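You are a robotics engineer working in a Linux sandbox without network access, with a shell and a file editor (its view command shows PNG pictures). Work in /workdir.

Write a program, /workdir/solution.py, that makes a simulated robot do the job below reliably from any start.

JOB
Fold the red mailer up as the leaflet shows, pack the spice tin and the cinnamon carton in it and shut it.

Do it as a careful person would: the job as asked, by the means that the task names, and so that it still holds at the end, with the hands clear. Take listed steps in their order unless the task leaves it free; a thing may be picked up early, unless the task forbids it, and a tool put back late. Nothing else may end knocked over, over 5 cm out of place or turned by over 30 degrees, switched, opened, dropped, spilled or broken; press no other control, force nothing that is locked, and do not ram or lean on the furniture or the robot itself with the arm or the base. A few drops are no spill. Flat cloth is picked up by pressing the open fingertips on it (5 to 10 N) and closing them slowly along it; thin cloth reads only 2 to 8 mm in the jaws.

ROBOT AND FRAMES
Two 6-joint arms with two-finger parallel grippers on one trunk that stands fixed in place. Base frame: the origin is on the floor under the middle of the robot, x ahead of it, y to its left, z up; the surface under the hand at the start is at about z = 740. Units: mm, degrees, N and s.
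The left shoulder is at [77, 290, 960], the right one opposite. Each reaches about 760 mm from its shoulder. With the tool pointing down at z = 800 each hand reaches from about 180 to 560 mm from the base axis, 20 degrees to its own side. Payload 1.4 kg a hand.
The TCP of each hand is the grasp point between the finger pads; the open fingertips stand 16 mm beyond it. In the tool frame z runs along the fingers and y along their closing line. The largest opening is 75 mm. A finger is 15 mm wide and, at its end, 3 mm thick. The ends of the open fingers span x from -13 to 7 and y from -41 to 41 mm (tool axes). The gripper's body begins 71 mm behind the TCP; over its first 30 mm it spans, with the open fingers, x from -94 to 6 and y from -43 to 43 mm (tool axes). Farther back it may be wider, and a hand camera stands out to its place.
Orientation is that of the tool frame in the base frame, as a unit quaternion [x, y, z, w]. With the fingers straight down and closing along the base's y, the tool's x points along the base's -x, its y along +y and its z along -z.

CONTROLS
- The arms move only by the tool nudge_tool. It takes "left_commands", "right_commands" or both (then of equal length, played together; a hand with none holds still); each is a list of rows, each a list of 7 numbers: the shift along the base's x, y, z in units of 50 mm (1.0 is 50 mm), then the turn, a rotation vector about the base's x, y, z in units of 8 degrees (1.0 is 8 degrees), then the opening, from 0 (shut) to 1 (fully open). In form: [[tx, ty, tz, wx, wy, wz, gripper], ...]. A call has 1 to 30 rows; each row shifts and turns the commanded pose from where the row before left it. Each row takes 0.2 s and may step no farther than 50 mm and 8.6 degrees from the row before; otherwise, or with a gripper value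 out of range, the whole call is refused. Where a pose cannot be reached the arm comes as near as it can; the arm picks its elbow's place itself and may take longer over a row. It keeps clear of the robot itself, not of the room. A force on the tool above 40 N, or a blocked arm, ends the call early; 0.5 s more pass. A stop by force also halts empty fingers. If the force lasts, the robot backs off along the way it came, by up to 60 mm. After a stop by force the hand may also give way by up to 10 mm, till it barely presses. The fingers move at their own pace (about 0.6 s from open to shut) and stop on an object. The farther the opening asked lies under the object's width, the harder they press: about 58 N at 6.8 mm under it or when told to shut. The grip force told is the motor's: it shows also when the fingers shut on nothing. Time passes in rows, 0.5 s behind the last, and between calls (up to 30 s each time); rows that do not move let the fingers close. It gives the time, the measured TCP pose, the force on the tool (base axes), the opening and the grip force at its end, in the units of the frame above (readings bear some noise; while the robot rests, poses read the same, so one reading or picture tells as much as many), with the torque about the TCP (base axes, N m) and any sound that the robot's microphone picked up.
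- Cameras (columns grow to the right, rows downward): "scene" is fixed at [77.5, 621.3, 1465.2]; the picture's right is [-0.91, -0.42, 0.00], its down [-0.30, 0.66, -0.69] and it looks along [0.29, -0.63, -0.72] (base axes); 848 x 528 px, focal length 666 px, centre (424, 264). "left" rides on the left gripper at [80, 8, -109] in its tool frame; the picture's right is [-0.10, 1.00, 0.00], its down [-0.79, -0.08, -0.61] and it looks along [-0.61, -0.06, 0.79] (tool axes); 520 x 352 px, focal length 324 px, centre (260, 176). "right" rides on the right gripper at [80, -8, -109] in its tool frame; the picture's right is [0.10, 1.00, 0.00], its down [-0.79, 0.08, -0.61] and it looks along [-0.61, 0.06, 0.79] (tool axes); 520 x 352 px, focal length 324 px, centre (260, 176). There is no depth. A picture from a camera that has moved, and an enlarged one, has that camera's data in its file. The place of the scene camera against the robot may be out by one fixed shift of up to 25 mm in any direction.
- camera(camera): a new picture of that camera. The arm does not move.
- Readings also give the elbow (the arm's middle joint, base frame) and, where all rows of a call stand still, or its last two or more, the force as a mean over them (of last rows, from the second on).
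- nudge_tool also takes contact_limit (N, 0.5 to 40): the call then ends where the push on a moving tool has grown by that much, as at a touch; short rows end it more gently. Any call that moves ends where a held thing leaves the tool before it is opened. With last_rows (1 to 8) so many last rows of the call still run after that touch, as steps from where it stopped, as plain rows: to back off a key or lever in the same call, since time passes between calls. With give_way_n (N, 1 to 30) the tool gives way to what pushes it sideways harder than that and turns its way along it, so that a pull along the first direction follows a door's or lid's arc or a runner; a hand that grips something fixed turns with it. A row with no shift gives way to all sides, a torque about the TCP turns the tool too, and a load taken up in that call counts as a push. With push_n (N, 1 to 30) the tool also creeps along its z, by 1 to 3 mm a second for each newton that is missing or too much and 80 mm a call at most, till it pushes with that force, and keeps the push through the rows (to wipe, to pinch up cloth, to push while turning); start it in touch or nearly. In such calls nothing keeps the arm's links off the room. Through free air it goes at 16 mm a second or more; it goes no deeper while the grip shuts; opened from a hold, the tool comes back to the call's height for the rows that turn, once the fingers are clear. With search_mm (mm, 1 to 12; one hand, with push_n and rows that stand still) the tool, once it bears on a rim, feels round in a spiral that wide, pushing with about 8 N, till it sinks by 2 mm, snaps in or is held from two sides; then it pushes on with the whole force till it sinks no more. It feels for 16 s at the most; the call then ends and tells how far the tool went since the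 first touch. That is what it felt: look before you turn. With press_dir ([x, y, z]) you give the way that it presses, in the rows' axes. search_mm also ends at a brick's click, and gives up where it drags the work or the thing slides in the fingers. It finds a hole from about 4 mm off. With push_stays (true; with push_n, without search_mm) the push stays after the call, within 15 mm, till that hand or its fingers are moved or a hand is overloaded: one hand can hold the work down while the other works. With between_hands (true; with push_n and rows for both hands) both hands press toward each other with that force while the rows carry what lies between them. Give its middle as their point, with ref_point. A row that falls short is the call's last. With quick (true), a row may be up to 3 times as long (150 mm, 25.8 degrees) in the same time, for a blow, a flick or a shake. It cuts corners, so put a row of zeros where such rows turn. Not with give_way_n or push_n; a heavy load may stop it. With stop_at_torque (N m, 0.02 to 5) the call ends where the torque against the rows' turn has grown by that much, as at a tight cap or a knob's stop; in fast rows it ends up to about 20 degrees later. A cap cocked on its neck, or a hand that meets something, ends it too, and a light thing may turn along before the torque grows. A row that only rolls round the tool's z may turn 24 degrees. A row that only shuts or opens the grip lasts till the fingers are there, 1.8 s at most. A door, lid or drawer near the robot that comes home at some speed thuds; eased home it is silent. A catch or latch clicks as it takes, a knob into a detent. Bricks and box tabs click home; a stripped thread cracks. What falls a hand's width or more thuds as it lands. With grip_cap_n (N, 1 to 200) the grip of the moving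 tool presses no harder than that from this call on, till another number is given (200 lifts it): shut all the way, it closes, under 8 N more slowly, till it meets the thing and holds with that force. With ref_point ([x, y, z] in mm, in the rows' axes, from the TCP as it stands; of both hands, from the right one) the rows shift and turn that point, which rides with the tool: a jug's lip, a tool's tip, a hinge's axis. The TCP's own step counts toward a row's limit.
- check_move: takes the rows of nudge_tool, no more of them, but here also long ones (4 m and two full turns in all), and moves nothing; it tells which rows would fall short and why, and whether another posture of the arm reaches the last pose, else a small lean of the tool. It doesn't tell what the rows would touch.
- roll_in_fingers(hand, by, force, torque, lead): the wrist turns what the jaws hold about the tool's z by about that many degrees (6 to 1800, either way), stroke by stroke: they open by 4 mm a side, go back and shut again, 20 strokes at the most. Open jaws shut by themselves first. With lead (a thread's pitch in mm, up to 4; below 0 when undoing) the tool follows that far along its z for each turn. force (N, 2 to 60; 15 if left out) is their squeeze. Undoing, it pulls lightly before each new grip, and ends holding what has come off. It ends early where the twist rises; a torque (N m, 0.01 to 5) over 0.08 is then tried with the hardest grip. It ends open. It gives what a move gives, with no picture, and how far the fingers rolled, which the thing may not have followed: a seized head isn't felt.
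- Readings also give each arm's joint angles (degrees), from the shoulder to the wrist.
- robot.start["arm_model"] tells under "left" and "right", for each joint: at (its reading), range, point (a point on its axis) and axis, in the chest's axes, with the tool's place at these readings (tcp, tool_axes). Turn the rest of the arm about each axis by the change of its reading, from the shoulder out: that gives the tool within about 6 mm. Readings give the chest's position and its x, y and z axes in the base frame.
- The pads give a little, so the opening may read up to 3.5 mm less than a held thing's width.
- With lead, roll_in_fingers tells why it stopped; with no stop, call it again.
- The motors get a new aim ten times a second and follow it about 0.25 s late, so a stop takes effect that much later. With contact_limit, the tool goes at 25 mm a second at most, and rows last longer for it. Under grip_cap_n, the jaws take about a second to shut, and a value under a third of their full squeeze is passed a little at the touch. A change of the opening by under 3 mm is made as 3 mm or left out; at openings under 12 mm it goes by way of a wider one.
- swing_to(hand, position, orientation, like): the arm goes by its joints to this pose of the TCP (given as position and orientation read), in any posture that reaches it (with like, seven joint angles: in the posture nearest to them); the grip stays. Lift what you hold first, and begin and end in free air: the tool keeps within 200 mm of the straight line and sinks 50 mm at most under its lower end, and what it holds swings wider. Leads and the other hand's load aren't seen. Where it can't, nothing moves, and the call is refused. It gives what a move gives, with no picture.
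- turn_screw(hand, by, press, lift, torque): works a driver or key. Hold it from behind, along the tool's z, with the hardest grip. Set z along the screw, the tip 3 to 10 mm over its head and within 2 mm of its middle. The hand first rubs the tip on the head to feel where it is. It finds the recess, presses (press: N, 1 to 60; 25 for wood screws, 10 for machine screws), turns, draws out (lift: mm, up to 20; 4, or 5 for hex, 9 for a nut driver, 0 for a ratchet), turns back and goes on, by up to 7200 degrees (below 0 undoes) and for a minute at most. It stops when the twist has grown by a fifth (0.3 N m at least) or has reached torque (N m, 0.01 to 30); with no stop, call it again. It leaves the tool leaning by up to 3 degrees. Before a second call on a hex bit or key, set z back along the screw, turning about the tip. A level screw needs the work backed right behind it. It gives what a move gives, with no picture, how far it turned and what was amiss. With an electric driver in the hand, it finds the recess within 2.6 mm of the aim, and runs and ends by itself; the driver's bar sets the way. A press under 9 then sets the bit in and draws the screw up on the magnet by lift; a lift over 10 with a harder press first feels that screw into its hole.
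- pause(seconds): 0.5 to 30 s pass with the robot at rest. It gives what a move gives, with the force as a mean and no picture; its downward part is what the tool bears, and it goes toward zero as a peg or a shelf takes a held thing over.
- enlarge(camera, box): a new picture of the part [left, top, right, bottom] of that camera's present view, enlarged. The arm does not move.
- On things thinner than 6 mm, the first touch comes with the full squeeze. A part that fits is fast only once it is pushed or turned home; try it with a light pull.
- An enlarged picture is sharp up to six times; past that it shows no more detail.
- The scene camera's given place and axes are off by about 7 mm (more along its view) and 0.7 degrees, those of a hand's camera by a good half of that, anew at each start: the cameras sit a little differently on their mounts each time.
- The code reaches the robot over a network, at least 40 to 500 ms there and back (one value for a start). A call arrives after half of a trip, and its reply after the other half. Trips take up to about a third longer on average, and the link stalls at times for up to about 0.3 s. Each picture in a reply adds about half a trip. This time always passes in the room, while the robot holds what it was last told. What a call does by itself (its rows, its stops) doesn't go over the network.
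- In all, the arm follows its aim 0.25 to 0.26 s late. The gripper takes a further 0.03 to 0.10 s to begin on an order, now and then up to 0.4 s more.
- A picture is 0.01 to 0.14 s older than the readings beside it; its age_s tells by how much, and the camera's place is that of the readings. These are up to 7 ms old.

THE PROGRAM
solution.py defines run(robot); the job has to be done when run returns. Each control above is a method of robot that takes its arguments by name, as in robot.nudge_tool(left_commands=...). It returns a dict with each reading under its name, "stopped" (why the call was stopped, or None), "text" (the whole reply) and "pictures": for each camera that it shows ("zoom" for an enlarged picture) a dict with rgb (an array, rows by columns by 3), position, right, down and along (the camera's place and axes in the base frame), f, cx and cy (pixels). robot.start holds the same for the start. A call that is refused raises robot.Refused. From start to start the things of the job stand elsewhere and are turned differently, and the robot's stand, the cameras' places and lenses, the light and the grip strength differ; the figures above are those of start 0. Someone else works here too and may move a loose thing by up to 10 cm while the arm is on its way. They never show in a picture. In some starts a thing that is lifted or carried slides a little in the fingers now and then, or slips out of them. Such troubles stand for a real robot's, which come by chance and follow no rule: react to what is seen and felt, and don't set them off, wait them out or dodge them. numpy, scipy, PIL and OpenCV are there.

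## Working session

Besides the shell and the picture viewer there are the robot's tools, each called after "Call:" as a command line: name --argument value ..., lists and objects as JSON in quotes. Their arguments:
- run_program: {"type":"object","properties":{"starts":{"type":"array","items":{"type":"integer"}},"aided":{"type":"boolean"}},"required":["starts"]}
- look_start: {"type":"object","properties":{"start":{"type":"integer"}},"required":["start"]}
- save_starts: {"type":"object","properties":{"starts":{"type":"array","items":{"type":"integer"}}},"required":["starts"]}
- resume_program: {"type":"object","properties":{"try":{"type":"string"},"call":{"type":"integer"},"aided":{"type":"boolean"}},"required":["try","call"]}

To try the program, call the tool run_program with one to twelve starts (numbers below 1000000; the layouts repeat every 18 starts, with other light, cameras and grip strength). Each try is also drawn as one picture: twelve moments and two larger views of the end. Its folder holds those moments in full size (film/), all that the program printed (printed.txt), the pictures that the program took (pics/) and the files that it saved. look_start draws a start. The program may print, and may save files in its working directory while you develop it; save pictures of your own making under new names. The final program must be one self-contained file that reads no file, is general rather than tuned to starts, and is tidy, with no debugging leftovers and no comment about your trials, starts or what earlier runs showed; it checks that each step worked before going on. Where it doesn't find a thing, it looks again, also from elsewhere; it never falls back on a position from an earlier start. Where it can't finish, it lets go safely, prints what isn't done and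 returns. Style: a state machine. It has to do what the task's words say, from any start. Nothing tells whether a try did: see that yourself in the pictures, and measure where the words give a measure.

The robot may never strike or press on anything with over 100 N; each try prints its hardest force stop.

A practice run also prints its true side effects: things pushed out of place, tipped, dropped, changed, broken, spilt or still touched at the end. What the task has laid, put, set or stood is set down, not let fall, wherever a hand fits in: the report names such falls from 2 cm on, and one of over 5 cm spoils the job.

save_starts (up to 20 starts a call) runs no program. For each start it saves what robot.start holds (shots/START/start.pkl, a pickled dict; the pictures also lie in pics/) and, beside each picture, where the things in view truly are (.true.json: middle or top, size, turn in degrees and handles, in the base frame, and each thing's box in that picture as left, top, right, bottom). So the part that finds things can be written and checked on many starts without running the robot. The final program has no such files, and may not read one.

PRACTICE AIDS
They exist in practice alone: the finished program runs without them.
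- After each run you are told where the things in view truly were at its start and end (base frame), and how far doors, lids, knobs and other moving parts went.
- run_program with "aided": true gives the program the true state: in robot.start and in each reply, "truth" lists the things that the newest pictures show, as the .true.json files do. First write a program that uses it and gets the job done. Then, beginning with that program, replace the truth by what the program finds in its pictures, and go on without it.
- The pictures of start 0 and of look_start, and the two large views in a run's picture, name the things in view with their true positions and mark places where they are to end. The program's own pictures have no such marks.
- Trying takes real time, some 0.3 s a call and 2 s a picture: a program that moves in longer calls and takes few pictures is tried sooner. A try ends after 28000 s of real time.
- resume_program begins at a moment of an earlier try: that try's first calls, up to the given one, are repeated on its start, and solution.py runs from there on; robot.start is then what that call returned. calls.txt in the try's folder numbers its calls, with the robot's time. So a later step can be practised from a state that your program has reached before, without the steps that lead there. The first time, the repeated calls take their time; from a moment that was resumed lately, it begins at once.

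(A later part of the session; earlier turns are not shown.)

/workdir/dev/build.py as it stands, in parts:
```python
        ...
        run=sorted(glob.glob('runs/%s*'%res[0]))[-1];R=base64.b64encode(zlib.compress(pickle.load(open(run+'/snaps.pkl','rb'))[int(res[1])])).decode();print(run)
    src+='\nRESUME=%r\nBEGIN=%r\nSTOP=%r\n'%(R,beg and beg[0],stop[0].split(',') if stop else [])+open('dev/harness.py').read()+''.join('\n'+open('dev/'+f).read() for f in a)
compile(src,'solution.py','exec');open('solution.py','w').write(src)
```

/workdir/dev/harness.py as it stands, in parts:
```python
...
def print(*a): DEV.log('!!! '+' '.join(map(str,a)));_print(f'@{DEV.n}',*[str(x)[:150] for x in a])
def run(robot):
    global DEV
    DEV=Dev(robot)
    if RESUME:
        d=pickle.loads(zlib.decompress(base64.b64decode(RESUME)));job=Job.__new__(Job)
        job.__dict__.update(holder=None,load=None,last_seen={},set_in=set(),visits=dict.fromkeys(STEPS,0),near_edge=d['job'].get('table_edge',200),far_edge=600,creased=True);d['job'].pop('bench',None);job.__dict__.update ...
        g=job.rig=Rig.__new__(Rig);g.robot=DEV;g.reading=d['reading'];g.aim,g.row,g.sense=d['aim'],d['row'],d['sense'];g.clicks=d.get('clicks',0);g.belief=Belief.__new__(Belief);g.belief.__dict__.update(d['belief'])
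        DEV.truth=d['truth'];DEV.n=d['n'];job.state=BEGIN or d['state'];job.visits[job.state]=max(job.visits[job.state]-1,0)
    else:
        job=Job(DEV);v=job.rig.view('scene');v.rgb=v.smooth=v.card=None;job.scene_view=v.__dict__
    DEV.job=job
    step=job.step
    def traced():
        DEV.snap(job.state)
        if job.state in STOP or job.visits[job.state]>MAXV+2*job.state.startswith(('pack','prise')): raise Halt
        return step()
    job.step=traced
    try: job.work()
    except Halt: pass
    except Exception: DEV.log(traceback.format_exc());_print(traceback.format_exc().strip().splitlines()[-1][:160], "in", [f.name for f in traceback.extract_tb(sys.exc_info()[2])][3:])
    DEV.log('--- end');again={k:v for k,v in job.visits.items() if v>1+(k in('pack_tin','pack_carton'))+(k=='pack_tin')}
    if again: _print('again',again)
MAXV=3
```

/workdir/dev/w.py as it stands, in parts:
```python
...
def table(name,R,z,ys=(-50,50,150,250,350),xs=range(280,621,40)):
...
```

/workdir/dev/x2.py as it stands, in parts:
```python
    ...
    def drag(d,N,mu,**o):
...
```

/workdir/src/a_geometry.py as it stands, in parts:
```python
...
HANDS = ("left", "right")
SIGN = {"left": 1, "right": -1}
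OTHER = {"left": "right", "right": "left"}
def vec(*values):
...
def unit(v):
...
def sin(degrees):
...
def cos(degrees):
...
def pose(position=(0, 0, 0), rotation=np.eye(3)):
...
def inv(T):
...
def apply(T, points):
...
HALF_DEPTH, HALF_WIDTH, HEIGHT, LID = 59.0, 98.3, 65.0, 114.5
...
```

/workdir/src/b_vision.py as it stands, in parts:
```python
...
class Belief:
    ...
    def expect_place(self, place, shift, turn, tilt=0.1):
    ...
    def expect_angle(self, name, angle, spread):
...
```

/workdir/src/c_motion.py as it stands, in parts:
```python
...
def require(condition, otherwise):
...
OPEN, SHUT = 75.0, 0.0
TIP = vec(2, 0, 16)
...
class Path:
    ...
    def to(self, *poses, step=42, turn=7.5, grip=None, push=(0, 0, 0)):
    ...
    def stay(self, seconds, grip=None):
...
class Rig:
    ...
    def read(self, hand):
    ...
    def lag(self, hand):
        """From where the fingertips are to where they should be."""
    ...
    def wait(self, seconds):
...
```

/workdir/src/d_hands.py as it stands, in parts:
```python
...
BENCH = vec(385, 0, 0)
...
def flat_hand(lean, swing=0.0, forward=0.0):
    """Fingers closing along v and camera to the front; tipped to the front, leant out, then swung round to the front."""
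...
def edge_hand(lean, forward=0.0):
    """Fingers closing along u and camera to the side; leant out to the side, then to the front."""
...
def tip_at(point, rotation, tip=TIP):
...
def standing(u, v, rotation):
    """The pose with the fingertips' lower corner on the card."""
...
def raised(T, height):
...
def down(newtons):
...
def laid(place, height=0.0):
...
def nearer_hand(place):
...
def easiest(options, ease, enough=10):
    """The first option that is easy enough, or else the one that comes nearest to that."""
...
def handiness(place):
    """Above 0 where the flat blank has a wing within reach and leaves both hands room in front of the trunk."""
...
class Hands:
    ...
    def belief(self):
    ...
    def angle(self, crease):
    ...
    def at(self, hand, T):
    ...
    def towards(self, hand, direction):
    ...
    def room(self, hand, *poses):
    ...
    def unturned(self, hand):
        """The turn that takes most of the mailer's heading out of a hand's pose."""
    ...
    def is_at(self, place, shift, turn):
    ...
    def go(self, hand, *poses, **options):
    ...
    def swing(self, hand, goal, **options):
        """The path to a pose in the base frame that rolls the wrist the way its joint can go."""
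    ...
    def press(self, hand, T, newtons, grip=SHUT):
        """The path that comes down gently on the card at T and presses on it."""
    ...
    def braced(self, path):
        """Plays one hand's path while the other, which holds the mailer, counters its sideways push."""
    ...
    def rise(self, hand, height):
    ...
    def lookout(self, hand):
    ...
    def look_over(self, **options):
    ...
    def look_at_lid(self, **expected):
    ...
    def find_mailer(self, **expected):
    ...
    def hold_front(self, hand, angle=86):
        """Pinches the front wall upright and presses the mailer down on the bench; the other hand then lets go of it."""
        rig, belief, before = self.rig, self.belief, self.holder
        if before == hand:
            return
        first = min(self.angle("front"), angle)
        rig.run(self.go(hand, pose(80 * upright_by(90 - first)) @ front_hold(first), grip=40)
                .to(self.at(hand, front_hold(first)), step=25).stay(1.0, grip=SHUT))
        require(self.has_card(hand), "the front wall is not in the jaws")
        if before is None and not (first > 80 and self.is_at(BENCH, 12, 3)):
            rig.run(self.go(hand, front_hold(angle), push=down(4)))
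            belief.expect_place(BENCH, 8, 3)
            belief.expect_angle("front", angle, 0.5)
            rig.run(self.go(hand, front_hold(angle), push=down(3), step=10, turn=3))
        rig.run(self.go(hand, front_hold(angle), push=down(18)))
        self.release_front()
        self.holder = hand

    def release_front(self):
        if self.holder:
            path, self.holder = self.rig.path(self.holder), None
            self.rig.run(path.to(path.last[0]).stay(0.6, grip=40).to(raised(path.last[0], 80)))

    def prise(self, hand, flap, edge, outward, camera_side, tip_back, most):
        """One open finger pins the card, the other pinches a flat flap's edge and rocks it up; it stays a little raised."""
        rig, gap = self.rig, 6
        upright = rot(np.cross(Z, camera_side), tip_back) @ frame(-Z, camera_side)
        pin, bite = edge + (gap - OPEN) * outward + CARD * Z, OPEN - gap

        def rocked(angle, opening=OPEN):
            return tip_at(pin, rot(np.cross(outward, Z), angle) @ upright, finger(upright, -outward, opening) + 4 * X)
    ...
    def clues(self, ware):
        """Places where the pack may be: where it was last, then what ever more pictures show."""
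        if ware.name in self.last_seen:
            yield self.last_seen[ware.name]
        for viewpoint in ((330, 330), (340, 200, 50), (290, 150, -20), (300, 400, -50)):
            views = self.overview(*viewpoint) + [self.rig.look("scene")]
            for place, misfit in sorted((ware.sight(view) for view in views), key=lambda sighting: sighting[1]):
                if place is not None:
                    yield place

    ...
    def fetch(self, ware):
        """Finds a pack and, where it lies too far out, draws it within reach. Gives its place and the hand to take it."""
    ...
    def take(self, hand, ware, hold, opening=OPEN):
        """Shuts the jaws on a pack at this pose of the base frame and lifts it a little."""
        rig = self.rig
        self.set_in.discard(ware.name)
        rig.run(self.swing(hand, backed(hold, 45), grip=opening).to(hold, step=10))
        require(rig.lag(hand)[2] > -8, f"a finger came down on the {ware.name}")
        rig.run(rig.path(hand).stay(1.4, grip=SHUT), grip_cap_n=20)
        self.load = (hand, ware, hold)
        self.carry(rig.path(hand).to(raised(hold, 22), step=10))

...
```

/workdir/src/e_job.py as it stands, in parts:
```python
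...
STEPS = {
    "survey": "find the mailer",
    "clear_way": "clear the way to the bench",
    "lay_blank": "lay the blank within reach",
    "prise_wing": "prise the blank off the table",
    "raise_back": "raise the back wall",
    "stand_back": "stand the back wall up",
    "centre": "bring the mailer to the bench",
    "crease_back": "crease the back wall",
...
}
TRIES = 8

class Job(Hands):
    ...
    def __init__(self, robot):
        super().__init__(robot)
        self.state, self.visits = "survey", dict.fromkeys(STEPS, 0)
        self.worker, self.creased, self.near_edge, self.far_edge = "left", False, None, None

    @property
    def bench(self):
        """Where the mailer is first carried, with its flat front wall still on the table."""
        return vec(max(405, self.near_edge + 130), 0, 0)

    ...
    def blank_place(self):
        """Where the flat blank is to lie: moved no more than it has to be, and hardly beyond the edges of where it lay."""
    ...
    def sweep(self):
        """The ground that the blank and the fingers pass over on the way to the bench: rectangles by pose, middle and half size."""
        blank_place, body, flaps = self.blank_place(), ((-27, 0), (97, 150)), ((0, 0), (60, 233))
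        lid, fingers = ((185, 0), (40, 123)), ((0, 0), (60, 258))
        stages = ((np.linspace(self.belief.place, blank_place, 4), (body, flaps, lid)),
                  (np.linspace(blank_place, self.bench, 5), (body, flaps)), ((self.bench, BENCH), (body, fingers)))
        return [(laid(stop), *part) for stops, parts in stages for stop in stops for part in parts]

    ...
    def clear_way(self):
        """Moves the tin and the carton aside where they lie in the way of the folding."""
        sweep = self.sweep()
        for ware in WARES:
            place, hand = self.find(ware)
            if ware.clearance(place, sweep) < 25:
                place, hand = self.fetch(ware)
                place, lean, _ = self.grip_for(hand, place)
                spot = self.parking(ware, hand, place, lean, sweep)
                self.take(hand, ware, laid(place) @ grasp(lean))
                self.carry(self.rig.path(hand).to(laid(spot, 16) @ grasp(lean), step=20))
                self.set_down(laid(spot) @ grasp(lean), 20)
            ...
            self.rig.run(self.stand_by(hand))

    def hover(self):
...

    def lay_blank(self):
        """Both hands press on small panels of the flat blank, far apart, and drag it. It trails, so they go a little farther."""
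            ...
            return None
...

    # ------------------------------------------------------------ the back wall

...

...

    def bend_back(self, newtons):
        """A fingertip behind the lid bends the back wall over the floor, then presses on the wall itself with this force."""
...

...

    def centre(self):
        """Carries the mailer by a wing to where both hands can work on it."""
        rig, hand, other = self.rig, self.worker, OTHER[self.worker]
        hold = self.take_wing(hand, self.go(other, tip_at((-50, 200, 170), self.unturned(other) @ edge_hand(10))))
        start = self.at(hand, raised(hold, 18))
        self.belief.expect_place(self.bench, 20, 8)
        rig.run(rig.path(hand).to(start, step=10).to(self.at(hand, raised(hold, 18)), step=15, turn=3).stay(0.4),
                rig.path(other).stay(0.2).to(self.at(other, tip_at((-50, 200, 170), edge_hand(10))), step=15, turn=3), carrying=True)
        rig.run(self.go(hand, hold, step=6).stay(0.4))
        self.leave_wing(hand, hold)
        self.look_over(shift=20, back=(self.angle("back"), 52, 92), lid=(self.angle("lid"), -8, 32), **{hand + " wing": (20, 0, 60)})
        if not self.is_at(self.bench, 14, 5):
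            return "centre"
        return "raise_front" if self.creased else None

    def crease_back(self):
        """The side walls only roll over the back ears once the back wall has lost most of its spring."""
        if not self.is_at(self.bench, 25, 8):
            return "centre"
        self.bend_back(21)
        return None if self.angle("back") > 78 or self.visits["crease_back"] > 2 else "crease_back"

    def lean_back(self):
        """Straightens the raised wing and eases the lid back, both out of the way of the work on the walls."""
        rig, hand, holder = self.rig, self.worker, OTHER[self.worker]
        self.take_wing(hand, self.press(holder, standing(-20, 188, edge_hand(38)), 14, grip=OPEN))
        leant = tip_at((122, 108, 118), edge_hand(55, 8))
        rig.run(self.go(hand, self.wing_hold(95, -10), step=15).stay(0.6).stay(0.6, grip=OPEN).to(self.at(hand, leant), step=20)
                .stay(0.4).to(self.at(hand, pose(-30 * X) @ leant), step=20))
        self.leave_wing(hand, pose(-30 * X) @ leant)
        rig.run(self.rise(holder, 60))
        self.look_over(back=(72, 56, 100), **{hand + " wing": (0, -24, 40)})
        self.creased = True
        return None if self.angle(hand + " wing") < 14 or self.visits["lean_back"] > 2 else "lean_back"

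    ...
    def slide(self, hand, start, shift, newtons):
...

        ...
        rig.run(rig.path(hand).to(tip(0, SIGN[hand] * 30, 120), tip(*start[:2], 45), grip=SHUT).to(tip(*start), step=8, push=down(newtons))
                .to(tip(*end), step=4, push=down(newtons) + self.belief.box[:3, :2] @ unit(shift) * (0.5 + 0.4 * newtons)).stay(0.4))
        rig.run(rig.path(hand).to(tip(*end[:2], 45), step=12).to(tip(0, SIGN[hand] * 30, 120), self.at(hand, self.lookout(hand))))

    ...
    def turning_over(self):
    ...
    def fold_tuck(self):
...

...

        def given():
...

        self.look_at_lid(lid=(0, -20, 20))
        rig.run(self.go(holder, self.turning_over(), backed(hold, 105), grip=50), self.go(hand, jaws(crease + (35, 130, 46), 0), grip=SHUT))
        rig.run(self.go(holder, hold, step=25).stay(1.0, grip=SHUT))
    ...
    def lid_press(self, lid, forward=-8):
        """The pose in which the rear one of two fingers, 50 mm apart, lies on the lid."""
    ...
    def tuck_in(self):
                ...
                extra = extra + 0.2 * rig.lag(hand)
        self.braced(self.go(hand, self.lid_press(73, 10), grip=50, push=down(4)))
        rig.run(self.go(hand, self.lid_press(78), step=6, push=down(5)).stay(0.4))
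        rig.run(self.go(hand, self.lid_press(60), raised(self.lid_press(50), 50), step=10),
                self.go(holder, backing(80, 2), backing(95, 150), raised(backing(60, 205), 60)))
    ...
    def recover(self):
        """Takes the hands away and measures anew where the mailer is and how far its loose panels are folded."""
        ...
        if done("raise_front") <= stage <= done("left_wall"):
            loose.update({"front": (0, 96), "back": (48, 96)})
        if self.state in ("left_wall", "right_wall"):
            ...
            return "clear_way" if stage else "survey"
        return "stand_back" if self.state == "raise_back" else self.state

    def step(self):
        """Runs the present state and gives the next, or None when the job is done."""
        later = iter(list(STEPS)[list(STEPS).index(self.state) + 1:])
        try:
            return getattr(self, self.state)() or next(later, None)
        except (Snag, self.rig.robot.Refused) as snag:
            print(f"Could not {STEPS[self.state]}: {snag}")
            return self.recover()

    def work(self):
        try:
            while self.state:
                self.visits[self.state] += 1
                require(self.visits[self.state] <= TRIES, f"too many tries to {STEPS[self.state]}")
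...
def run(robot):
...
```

```bash
cd /workdir; cp -r src /tmp/src_074; python3 - <<'E'
import re
p='src/e_job.py';s=open(p).read()
def sub(a,b,cnt=1):
    global s
    assert s.count(a)>=1,a
    s=s.replace(a,b) if cnt==0 else s.replace(a,b,cnt)
def between(a,b,new):
    global s
    i=s.index(a);j=s.index(b,i);s=s[:i]+new+s[j:]
sub('''    "stand_back": "stand the back wall up",\n''','')
sub("TRIES = 8","TRIES = 12")
sub('''        self.worker, self.creased, self.near_edge, self.far_edge = "left", False, None, None
''','''        self.worker, self.near_edge, self.far_edge = "left", None, None
        self.creased = self.snagged = False
''')
sub('''        """Where the mailer is first carried, with its flat front wall still on the table."""
        return vec(max(405, self.near_edge + 130), 0, 0)''','''        """Where the mailer is first drawn to, far enough out for its flat front wall to lie on the table."""
        return vec(np.clip(self.near_edge + 130, 400, 415), 0, 0)''')
sub("((-27, 0), (97, 150))","((-6, 0), (118, 150))")
between("    def lay_blank(self):","    # ------------------------------------------------------------ the back wall",'''    def drag(self, goal):
        """Both hands press on small flat panels, far apart, and drag the mailer. It trails, so they go a little farther."""
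        rig, spots, paths = self.rig, {}, []
        for hand in HANDS:
            points = [(190, 112), (0, 131)] if SIGN[hand] * self.belief.place[2] > 0 and self.angle("back") < 5 else [(0, 131)]
            options = [standing(*point, self.unturned(hand) @ edge_hand(14, forward)) for point in points for forward in (0, 15, -12)]
            spots[hand] = easiest(options, lambda T: self.room(hand, T, raised(T, 70)))
        self.hover()
        rig.run(*[self.press(hand, spots[hand], 11) for hand in HANDS])
        for hand in HANDS:
            touch = raised(rig.row[hand][0], -rig.lag(hand)[2])
            shift = apply(laid(goal) @ inv(self.belief.box) @ touch, TIP) - apply(touch, TIP)
            paths.append(rig.path(hand).to(touch, push=down(7.5)))
            for share in np.linspace(0, 1, 22):
                paths[-1].to(pose(share * (shift + 14 * unit(shift))) @ touch, push=down(7.5) + 3.5 * unit(shift))
        rig.run(*[path.stay(0.6) for path in paths])
        rig.run(*[self.rise(hand, 90) for hand in HANDS])
        self.belief.expect_place(goal, 30, 10)

    def lay_blank(self):
        if handiness(self.belief.place) > 0 or self.visits["lay_blank"] > 4:
            return None
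        self.drag(self.blank_place())
        self.find_mailer()
        return "lay_blank"

''')
between("    def bend_back(self, newtons):","    def lean_back(self):",'''    def centre(self):
        """Draws the mailer to where both hands can work on it."""
        if self.is_at(self.bench, 14, 4) or (self.visits["centre"] > 2 and self.is_at(self.bench, 24, 7)):
            return "raise_front" if self.creased else None
        self.drag(self.bench)
        self.look_over(shift=30, back=(self.angle("back"), 24, 92))
        return "centre"

    def crease_back(self):
        """A fingertip bends the back wall far over the floor: the side walls only roll over its ears once it has lost its spring."""
        if not self.is_at(self.bench, 25, 8):
            return "centre"
        rig, hand, holder = self.rig, self.worker, OTHER[self.worker]
        first = self.angle("back") - 18

        def behind(angle, v=65, radius=None, lean=50):
            radius = radius or np.interp(angle, (30, 70, 100, 135), (110, 125, 125, 90))
            return tip_at((HALF_DEPTH + radius * cos(angle), v, radius * sin(angle)), flat_hand(lean, np.interp(angle, (first, 135), (15, 0))))

        rig.run(self.go(hand, tip_at((50, 190, 140), flat_hand(30, 15)), behind(first, 175), grip=SHUT),
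                self.press(holder, standing(-8, 188, edge_hand(38)), 22, grip=OPEN))
        path = self.go(hand, *[behind(angle) for angle in np.linspace(first, 135, 7)], step=30)
        path.to(self.at(hand, behind(133, 72, 50, 56)), step=10, push=down(5)).stay(0.4)
        self.braced(path.to(self.at(hand, behind(146, 72, 53, 56)), push=self.towards(hand, 21 * vec(-0.15, 0, -1))))
        rig.wait(6)
        way_out = [behind(angle, 78, 50, 62) for angle in (115, 92, 66)] + [behind(62, 185, 56, 62)]
        self.braced(self.go(hand, behind(140, 72, 53, 56), push=down(6)).to(*[self.at(hand, T) for T in way_out], step=20))
        rig.run(self.rise(holder, 60), self.go(hand, tip_at((60, 210, 130), flat_hand(40, 15))))
        self.look_over(shift=12, back=(85, 0, 100), lid=(5, -8, 32), **{hand + " wing": (25, 0, 60)},
                       **{side + " back ear": (-8, -40, 8) for side in HANDS})
        return None if self.angle("back") > (78 if self.visits["crease_back"] < 3 else 60) else "crease_back"

''')
sub('''        self.release_front()
        self.belief.expect_angle("front", 90, 1)
        self.belief.expect_angle("back", 89, 1)
        return None
''','''        self.release_front()
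        self.belief.expect_angle("front", 90, 1)
        self.belief.expect_angle("back", 89, 1)
        self.look_over()
        return None

    def square_up(self):
        """Draws the open box back to the bench by its front wall, where it has been pushed away."""
        if not self.is_at(BENCH, 24, 6):
            self.rig.run(*[self.swing(hand, self.at(hand, self.lookout(hand)), grip=OPEN) for hand in HANDS])
            self.hold_front(nearer_hand(self.belief.place), 90)
            self.release_front()
            self.look_over(shift=12)
            self.last_seen = {name: place for name, place in self.last_seen.items() if name not in self.set_in}
''')
sub("unit(shift) * (0.5 + 0.4 * newtons))","unit(shift) * (0.5 + 0.7 * newtons))")
sub('''        place, hand = self.fetch(ware)
        (least, most)''','''        self.square_up()
        place, hand = self.fetch(ware)
        (least, most)''')
sub('''        self.look_at_lid(lid=(0, -20, 20))
        rig.run(self.go(holder, self.turning_over()''','''        self.square_up()
        self.look_at_lid(lid=(0, -20, 20))
        rig.run(self.go(holder, self.turning_over()''')
between('''        self.braced(self.go(hand, self.lid_press(73, 10)''','''        rig.run(self.go(hand, self.lid_press(60)''','''        self.belief.expect_place(self.belief.place + given[:3, 3], 5, 2)
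        self.braced(self.go(hand, self.lid_press(73, 10), grip=50, push=down(4)))
        rig.run(self.go(hand, self.lid_press(82), step=6, push=down(8)).stay(0.6))
''')
sub('''        return "stand_back" if self.state == "raise_back" else self.state''','''        return "centre" if self.state == "raise_back" else self.state''')
between("    def step(self):","    def work(self):",'''    def step(self):
        """Runs the present state, or first recovers from a snag in it, and gives the next; None when the job is done."""
        later = iter(list(STEPS)[list(STEPS).index(self.state) + 1:])
        try:
            following = self.recover() if self.snagged else getattr(self, self.state)() or next(later, None)
            self.snagged = False
            return following
        except (Snag, self.rig.robot.Refused) as snag:
            print(f"Could not {STEPS[self.state]}: {snag}")
            self.snagged = True
            return self.state

''')
sub('''loose.update({"front": (0, 96), "back": (48, 96)})''','''loose.update({"front": (0, 96), "back": (12, 96)})''')
open(p,'w').write(s)
p='src/d_hands.py';s=open(p).read()
sub("require(rig.lag(hand)[2] > -8, f\"a finger","require(rig.lag(hand)[2] > -5, f\"a finger")
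open(p,'w').write(s)
p='dev/harness.py';s=open(p).read()
sub("job.__dict__.update(holder=None,","job.__dict__.update(snagged=False,holder=None,")
sub("job.visits[job.state]>MAXV+2*job.state.startswith(('pack','prise'))","job.visits[job.state]>MAXV+2*job.state.startswith(('pack','prise','centre'))")
sub("if v>1+(k in('pack_tin','pack_carton'))+(k=='pack_tin')","if v>1+(k in('pack_tin','pack_carton','centre','pack_tight','lay_blank'))+(k=='pack_tin')")
sub("MAXV=3","MAXV=4")
open(p,'w').write(s)
E
cat dev/mk2.sh; sed -n 1,60p dev/mock.py
```

```text
#!/bin/bash
# parallel mock on all (or given) starts
cd /workdir; S=(${@:-$(seq 0 17)}); h=$(( (${#S[@]}+1)/2 ))
OMP_NUM_THREADS=1 MOCKDIR=/tmp/mock python3 dev/mock.py ${S[@]:0:$h} > /tmp/m1.txt 2>&1 &
OMP_NUM_THREADS=1 MOCKDIR=/tmp/mock2 python3 dev/mock.py ${S[@]:$h} > /tmp/m2.txt 2>&1; wait
cat /tmp/m1.txt /tmp/m2.txt | python3 -c "
import sys,re,collections
d=collections.OrderedDict();ok=[]
for l in sys.stdin:
    l=l.rstrip()
    m=re.match(r'start (\d+) (\d+)s',l)
    if m: ok.append(m[1]+':'+m[2]+'s');continue
    m=re.match(r'(\D+?) (\d+:-?\d+@.*)',l)
    if m: d.setdefault(m[1],[]).extend(m[2].split())
    elif not re.match(r'\d+s \d+ calls',l): print(l)
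print(*ok)
for k,v in d.items(): print(k,*sorted(v,key=lambda x:float(x.split(':')[1].split('@')[0]))[:5],'(%d)'%len(v))
"
"""mock.py start [start ...]: runs solution.py against an ideal kinematic robot and reports tight clearances"""
import sys,os,pickle,json,numpy as np,cv2
sys.dont_write_bytecode=True
G={'__name__':'sol'};exec(compile(open('/workdir/solution.py').read(),'/workdir/solution.py','exec'),G);globals().update({k:v for k,v in G.items() if not k.startswith('__') and k!='print'})
exec(open('/workdir/dev/hand.py').read());G['STIFFNESS']=G['STIFFNESS']*1e6
class Mock:
    class Refused(Exception): pass
    def __init__(s,n):
        s.start=pickle.load(open(f'/workdir/shots/{n}/start.pkl','rb'));s.start.pop('truth',None);s.r={k:v for k,v in s.start.items() if k!='pictures'}
        tr={t['name']:t for c in('scene','left','right') for t in json.load(open(f'/workdir/shots/{n}/pics/000_{c}.true.json'))['things']}
        m=tr['red mailer'];s.B0=pose((*m['centre'][:2],740),rot(Z,m['yaw']+90));s.items={k:[pose(tr[k]['centre'],rot(Z,tr[k]['yaw'])),tr[k]['size']] for k in('spice tin','cinnamon carton')}
        s.T={h:pose(s.r[h+'_position'],Rotation.from_quat(s.r[h+'_orientation']).as_matrix()) for h in HANDS};s.w={h:75. for h in HANDS}
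        s.M={h:inv(s.T[h])@View(h,s.start['pictures'][h]).told for h in HANDS};s.t=0;s.worst={};s.held={};s.pics=0
    def reply(s,**k):
        r=dict(time_s=s.t,stopped=None,heard='click',text='',pictures={})
        for h in HANDS: r.update({h+'_position':s.T[h][:3,3].tolist(),h+'_orientation':Rotation.from_matrix(s.T[h][:3,:3]).as_quat().tolist(),h+'_gripper_width':max(s.w[h],s.items[s.held[h][0]][1][1]-1 if h in s.held else 2.5),h+'_wrist_force':[0,0,0],h+'_ft_torque':[0,0,0],h+'_finger_force':0})
        return {**r,**k}
    def note(s,what,d):
        f=sys._getframe();names=[]
        while f: 
            if f.f_code.co_filename.endswith('solution.py'): names.append(f.f_code.co_name)
            f=f.f_back
        names=[n for n in names if n not in('f','call','run','send','braced','try_run','step','traced','work','carry')]
        k=('/'.join(names[::-1]),what)
        if d<s.worst.get(k,(1e9,))[0]: s.worst[k]=(d,G['DEV'].n+1)
    def nudge_tool(s,**kw):
        n=max(len(kw.get(h+'_commands',[])) for h in HANDS);assert 1<=n<=30;g=G['DEV'].job.rig
        for i in range(n):
            for h in HANDS:
                if h+'_commands' in kw:
                    c=np.array(kw[h+'_commands'][i]);assert np.linalg.norm(c[:3])<=1 and np.linalg.norm(c[3:6])*8<=8.6 and 0<=c[6]<=1
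                    w0=s.w[h];s.T[h]=pose(s.T[h][:3,3]+50*c[:3],rot(c[3:6],8)@s.T[h][:3,:3]);s.w[h]=75*c[6]
                    if s.w[h]>44 and h in s.held: T=s.items[s.held.pop(h)[0]][0];T[:3,:3]=rot(Z,np.degrees(np.arctan2(T[1,0],T[0,0])));T[2,3]=750+2.8*(abs(T[1,3])<100)
                    elif h not in s.held and s.w[h]<40 and w0>45:
                        for k,(T,sz) in s.items.items():
                            if np.linalg.norm(T[:3,3]-s.T[h][:3,3])<30: s.held[h]=(k,inv(s.T[h])@T)
                    if s.w[h]<5 and h not in s.held:
                        for k,(T,sz) in s.items.items():
                            if box_dist(apply(inv(T),apply(g.belief.true_tool(h,s.T[h]),TIP))[None],0,np.array(sz)/2)[0]<9: T[:2,3]+=50*c[:2]*(abs(c[2])<.1)
                    if h in s.held: s.items[s.held[h][0]][0]=s.T[h]@s.held[h][1]
            P={h:hand_points(h,s.T[h],s.w[h]) for h in HANDS}
            for h in HANDS:
                if h+'_commands' not in kw: continue
                p,far=P[h];s.note(h+' reach',arm_posture(h,s.T[h])[0]*4)
                s.note(h+' table',p[far,2].min()-740)
                s.note(h+' plate',box_dist(p,vec(20,0,855),vec(130,445,22)).min())
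                s.note(h+' leaflet',np.where(abs(p[:,1])<330,(np.vstack(np.concatenate(folded_slabs(s.B0,{}),1))[:,0].max()+15+np.minimum(p[:,2]-740,300)*.55-p[:,0])*.87,999).min())
                if g.belief.place.any() and g.belief.angles['back']>60:
                    Ps=panel_poses(g.belief.angles);d=1e9
                    for nm in('lid','tuck','left wing','right wing'):
                        q=apply(inv(g.belief.box@Ps[nm]),p);ol=PANELS[nm][3];q=q[(abs(q[:,2])<25)&(q[:,:2]>ol.min(0)-20).all(1)&(q[:,:2]<ol.max(0)+20).all(1)]
                        if len(q):
                            e=np.array([-cv2.pointPolygonTest(np.float32(ol),(float(a),float(b)),True) for a,b in q[:,:2]]);d=min(d,np.hypot(np.maximum(e,0),q[:,2]-1.4).min())
                    s.note(h+' lid',d)
                for k,(T,sz) in s.items.items():
                    if h not in s.held: s.note(h+' '+k,box_dist(apply(inv(T),p[far]),0,np.array(sz)/2).min())
            s.note('hands',cKDTree(P['left'][0]).query(P['right'][0])[0].min())
        s.t+=.2*n+.7;return s.reply()
    def pause(s,seconds): s.t+=seconds+.2;return s.reply()
    def enlarge(s,camera,box): return s.reply()
```

```bash
cd /workdir; python3 - <<'E'
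p='src/e_job.py';s=open(p).read()
a='''            self.last_seen = {name: place for name, place in self.last_seen.items() if name not in self.set_in}
''';assert a in s;s=s.replace(a,'');open(p,'w').write(s)
p='src/d_hands.py';s=open(p).read()
a='''        if ware.name in self.last_seen:
            yield self.last_seen[ware.name]
''';assert a in s;s=s.replace(a,'''        if ware.name in self.last_seen:
            yield self.belief.place if ware.name in self.set_in else self.last_seen[ware.name]
''');open(p,'w').write(s)
E
sed -n 60,120p dev/mock.py; python3 dev/build.py; time dev/mk2.sh 10 2 13 16 17 0 2>&1 | cut -c1-170 | grep -v "fold_\|roll_\|put_in\|lift_\|slide\|scoop" 
```

```text
    def enlarge(s,camera,box): return s.reply()
    def camera(s,camera):
        s.t+=.4;s.pics+=1;p=dict(s.start['pictures'][camera]);b=G['DEV'].job.belief
        if camera!='scene':
            C=s.T[camera]@s.M[camera];p.update(position=C[:3,3],right=C[:3,0],down=C[:3,1],along=C[:3,2])
        v=View(camera,p);b.aim_view(v);im=np.zeros_like(p['rgb']);im[:]=(140,175,145)
        im[v.silhouette(folded_slabs(b.box if s.pics>5 else s.B0,b.angles))>0]=(150,45,42)
        for k,(T,sz) in s.items.items():
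            if b.angles['lid']>15: continue
            for f,col in((1,(205,160,40) if 'tin' in k else(25,80,45)),(.75,(225,220,205))):
                im[v.silhouette([apply(T,[(a*sz[0]/2*f,c*sz[1]/2*f,z) for a in(-1,1) for c in(-1,1) for z in((-10,10) if f==1 else(10,))])])>0]=col
        p['rgb']=cv2.GaussianBlur(im,(0,0),.7);return s.reply(pictures={camera:p})
_insp=Hands.inspect
def insp(self,hands=HANDS,shift=6,**e):
    for k,v in e.items(): self.belief.expect_angle(k.replace('_',' '),v[0],5)
    if 'lid' in e and e['lid'][0]==5: self.belief.expect_angle('lid',0,5)
    return _insp(self,hands,shift,**e)
Hands.inspect=insp
D=os.environ.get('MOCKDIR','/tmp/mock');os.makedirs(D,exist_ok=True);os.chdir(D);allw={}
for n in sys.argv[1:]:
    m=Mock(n);print('start',n,end=' ');G['run'](m);print(f'{m.t:.0f}s {G["DEV"].n} calls {m.pics} pics')
    for k,(d,c) in m.worst.items():
        if d<(12 if k[1]=='hands' else 10) and not(k[1].endswith(' lid') and k[0].startswith(('centre','crease','lean','left_wall','fold_tuck','left_wing','right_wing','lower','tuck','press'))): allw.setdefault(k,[]).append(f'{n}:{d:.0f}@{c}')
for k,v in allw.items(): print(*k,' '.join(v[:9]))
start 10 @324 The mailer is folded, packed and shut.
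start 2 @314 The mailer is folded, packed and shut.
start 13 @313 The mailer is folded, packed and shut.
again {'pack_carton': 3}
start 16 @315 The mailer is folded, packed and shut.
start 17 @311 The mailer is folded, packed and shut.
again {'pack_carton': 3}
start 0 @296 The mailer is folded, packed and shut.

crease_back right leaflet 10:-8@87 (1)
left_wall/lock_wall/prop_back left leaflet 16:8@144 10:9@154 (2)
pack_tin/pack/fetch/find/close_look right lid 13:4@189 16:4@200 10:5@209 2:5@199 17:6@191 (6)
pack_carton/pack/fetch/find/close_look right lid 13:1@201 10:7@231 16:7@222 17:7@213 2:8@221 (6)
pack_tight/pack/fetch/find/close_look right lid 13:7@223 16:7@225 10:8@234 17:8@221 2:9@224 (6)
crease_back left leaflet 16:-11@77 2:2@77 (2)
prise_wing/prise left reach 0:7@39 13:10@47 (2)
real	1m23.914s
user	2m33.915s
sys	0m4.508s
```

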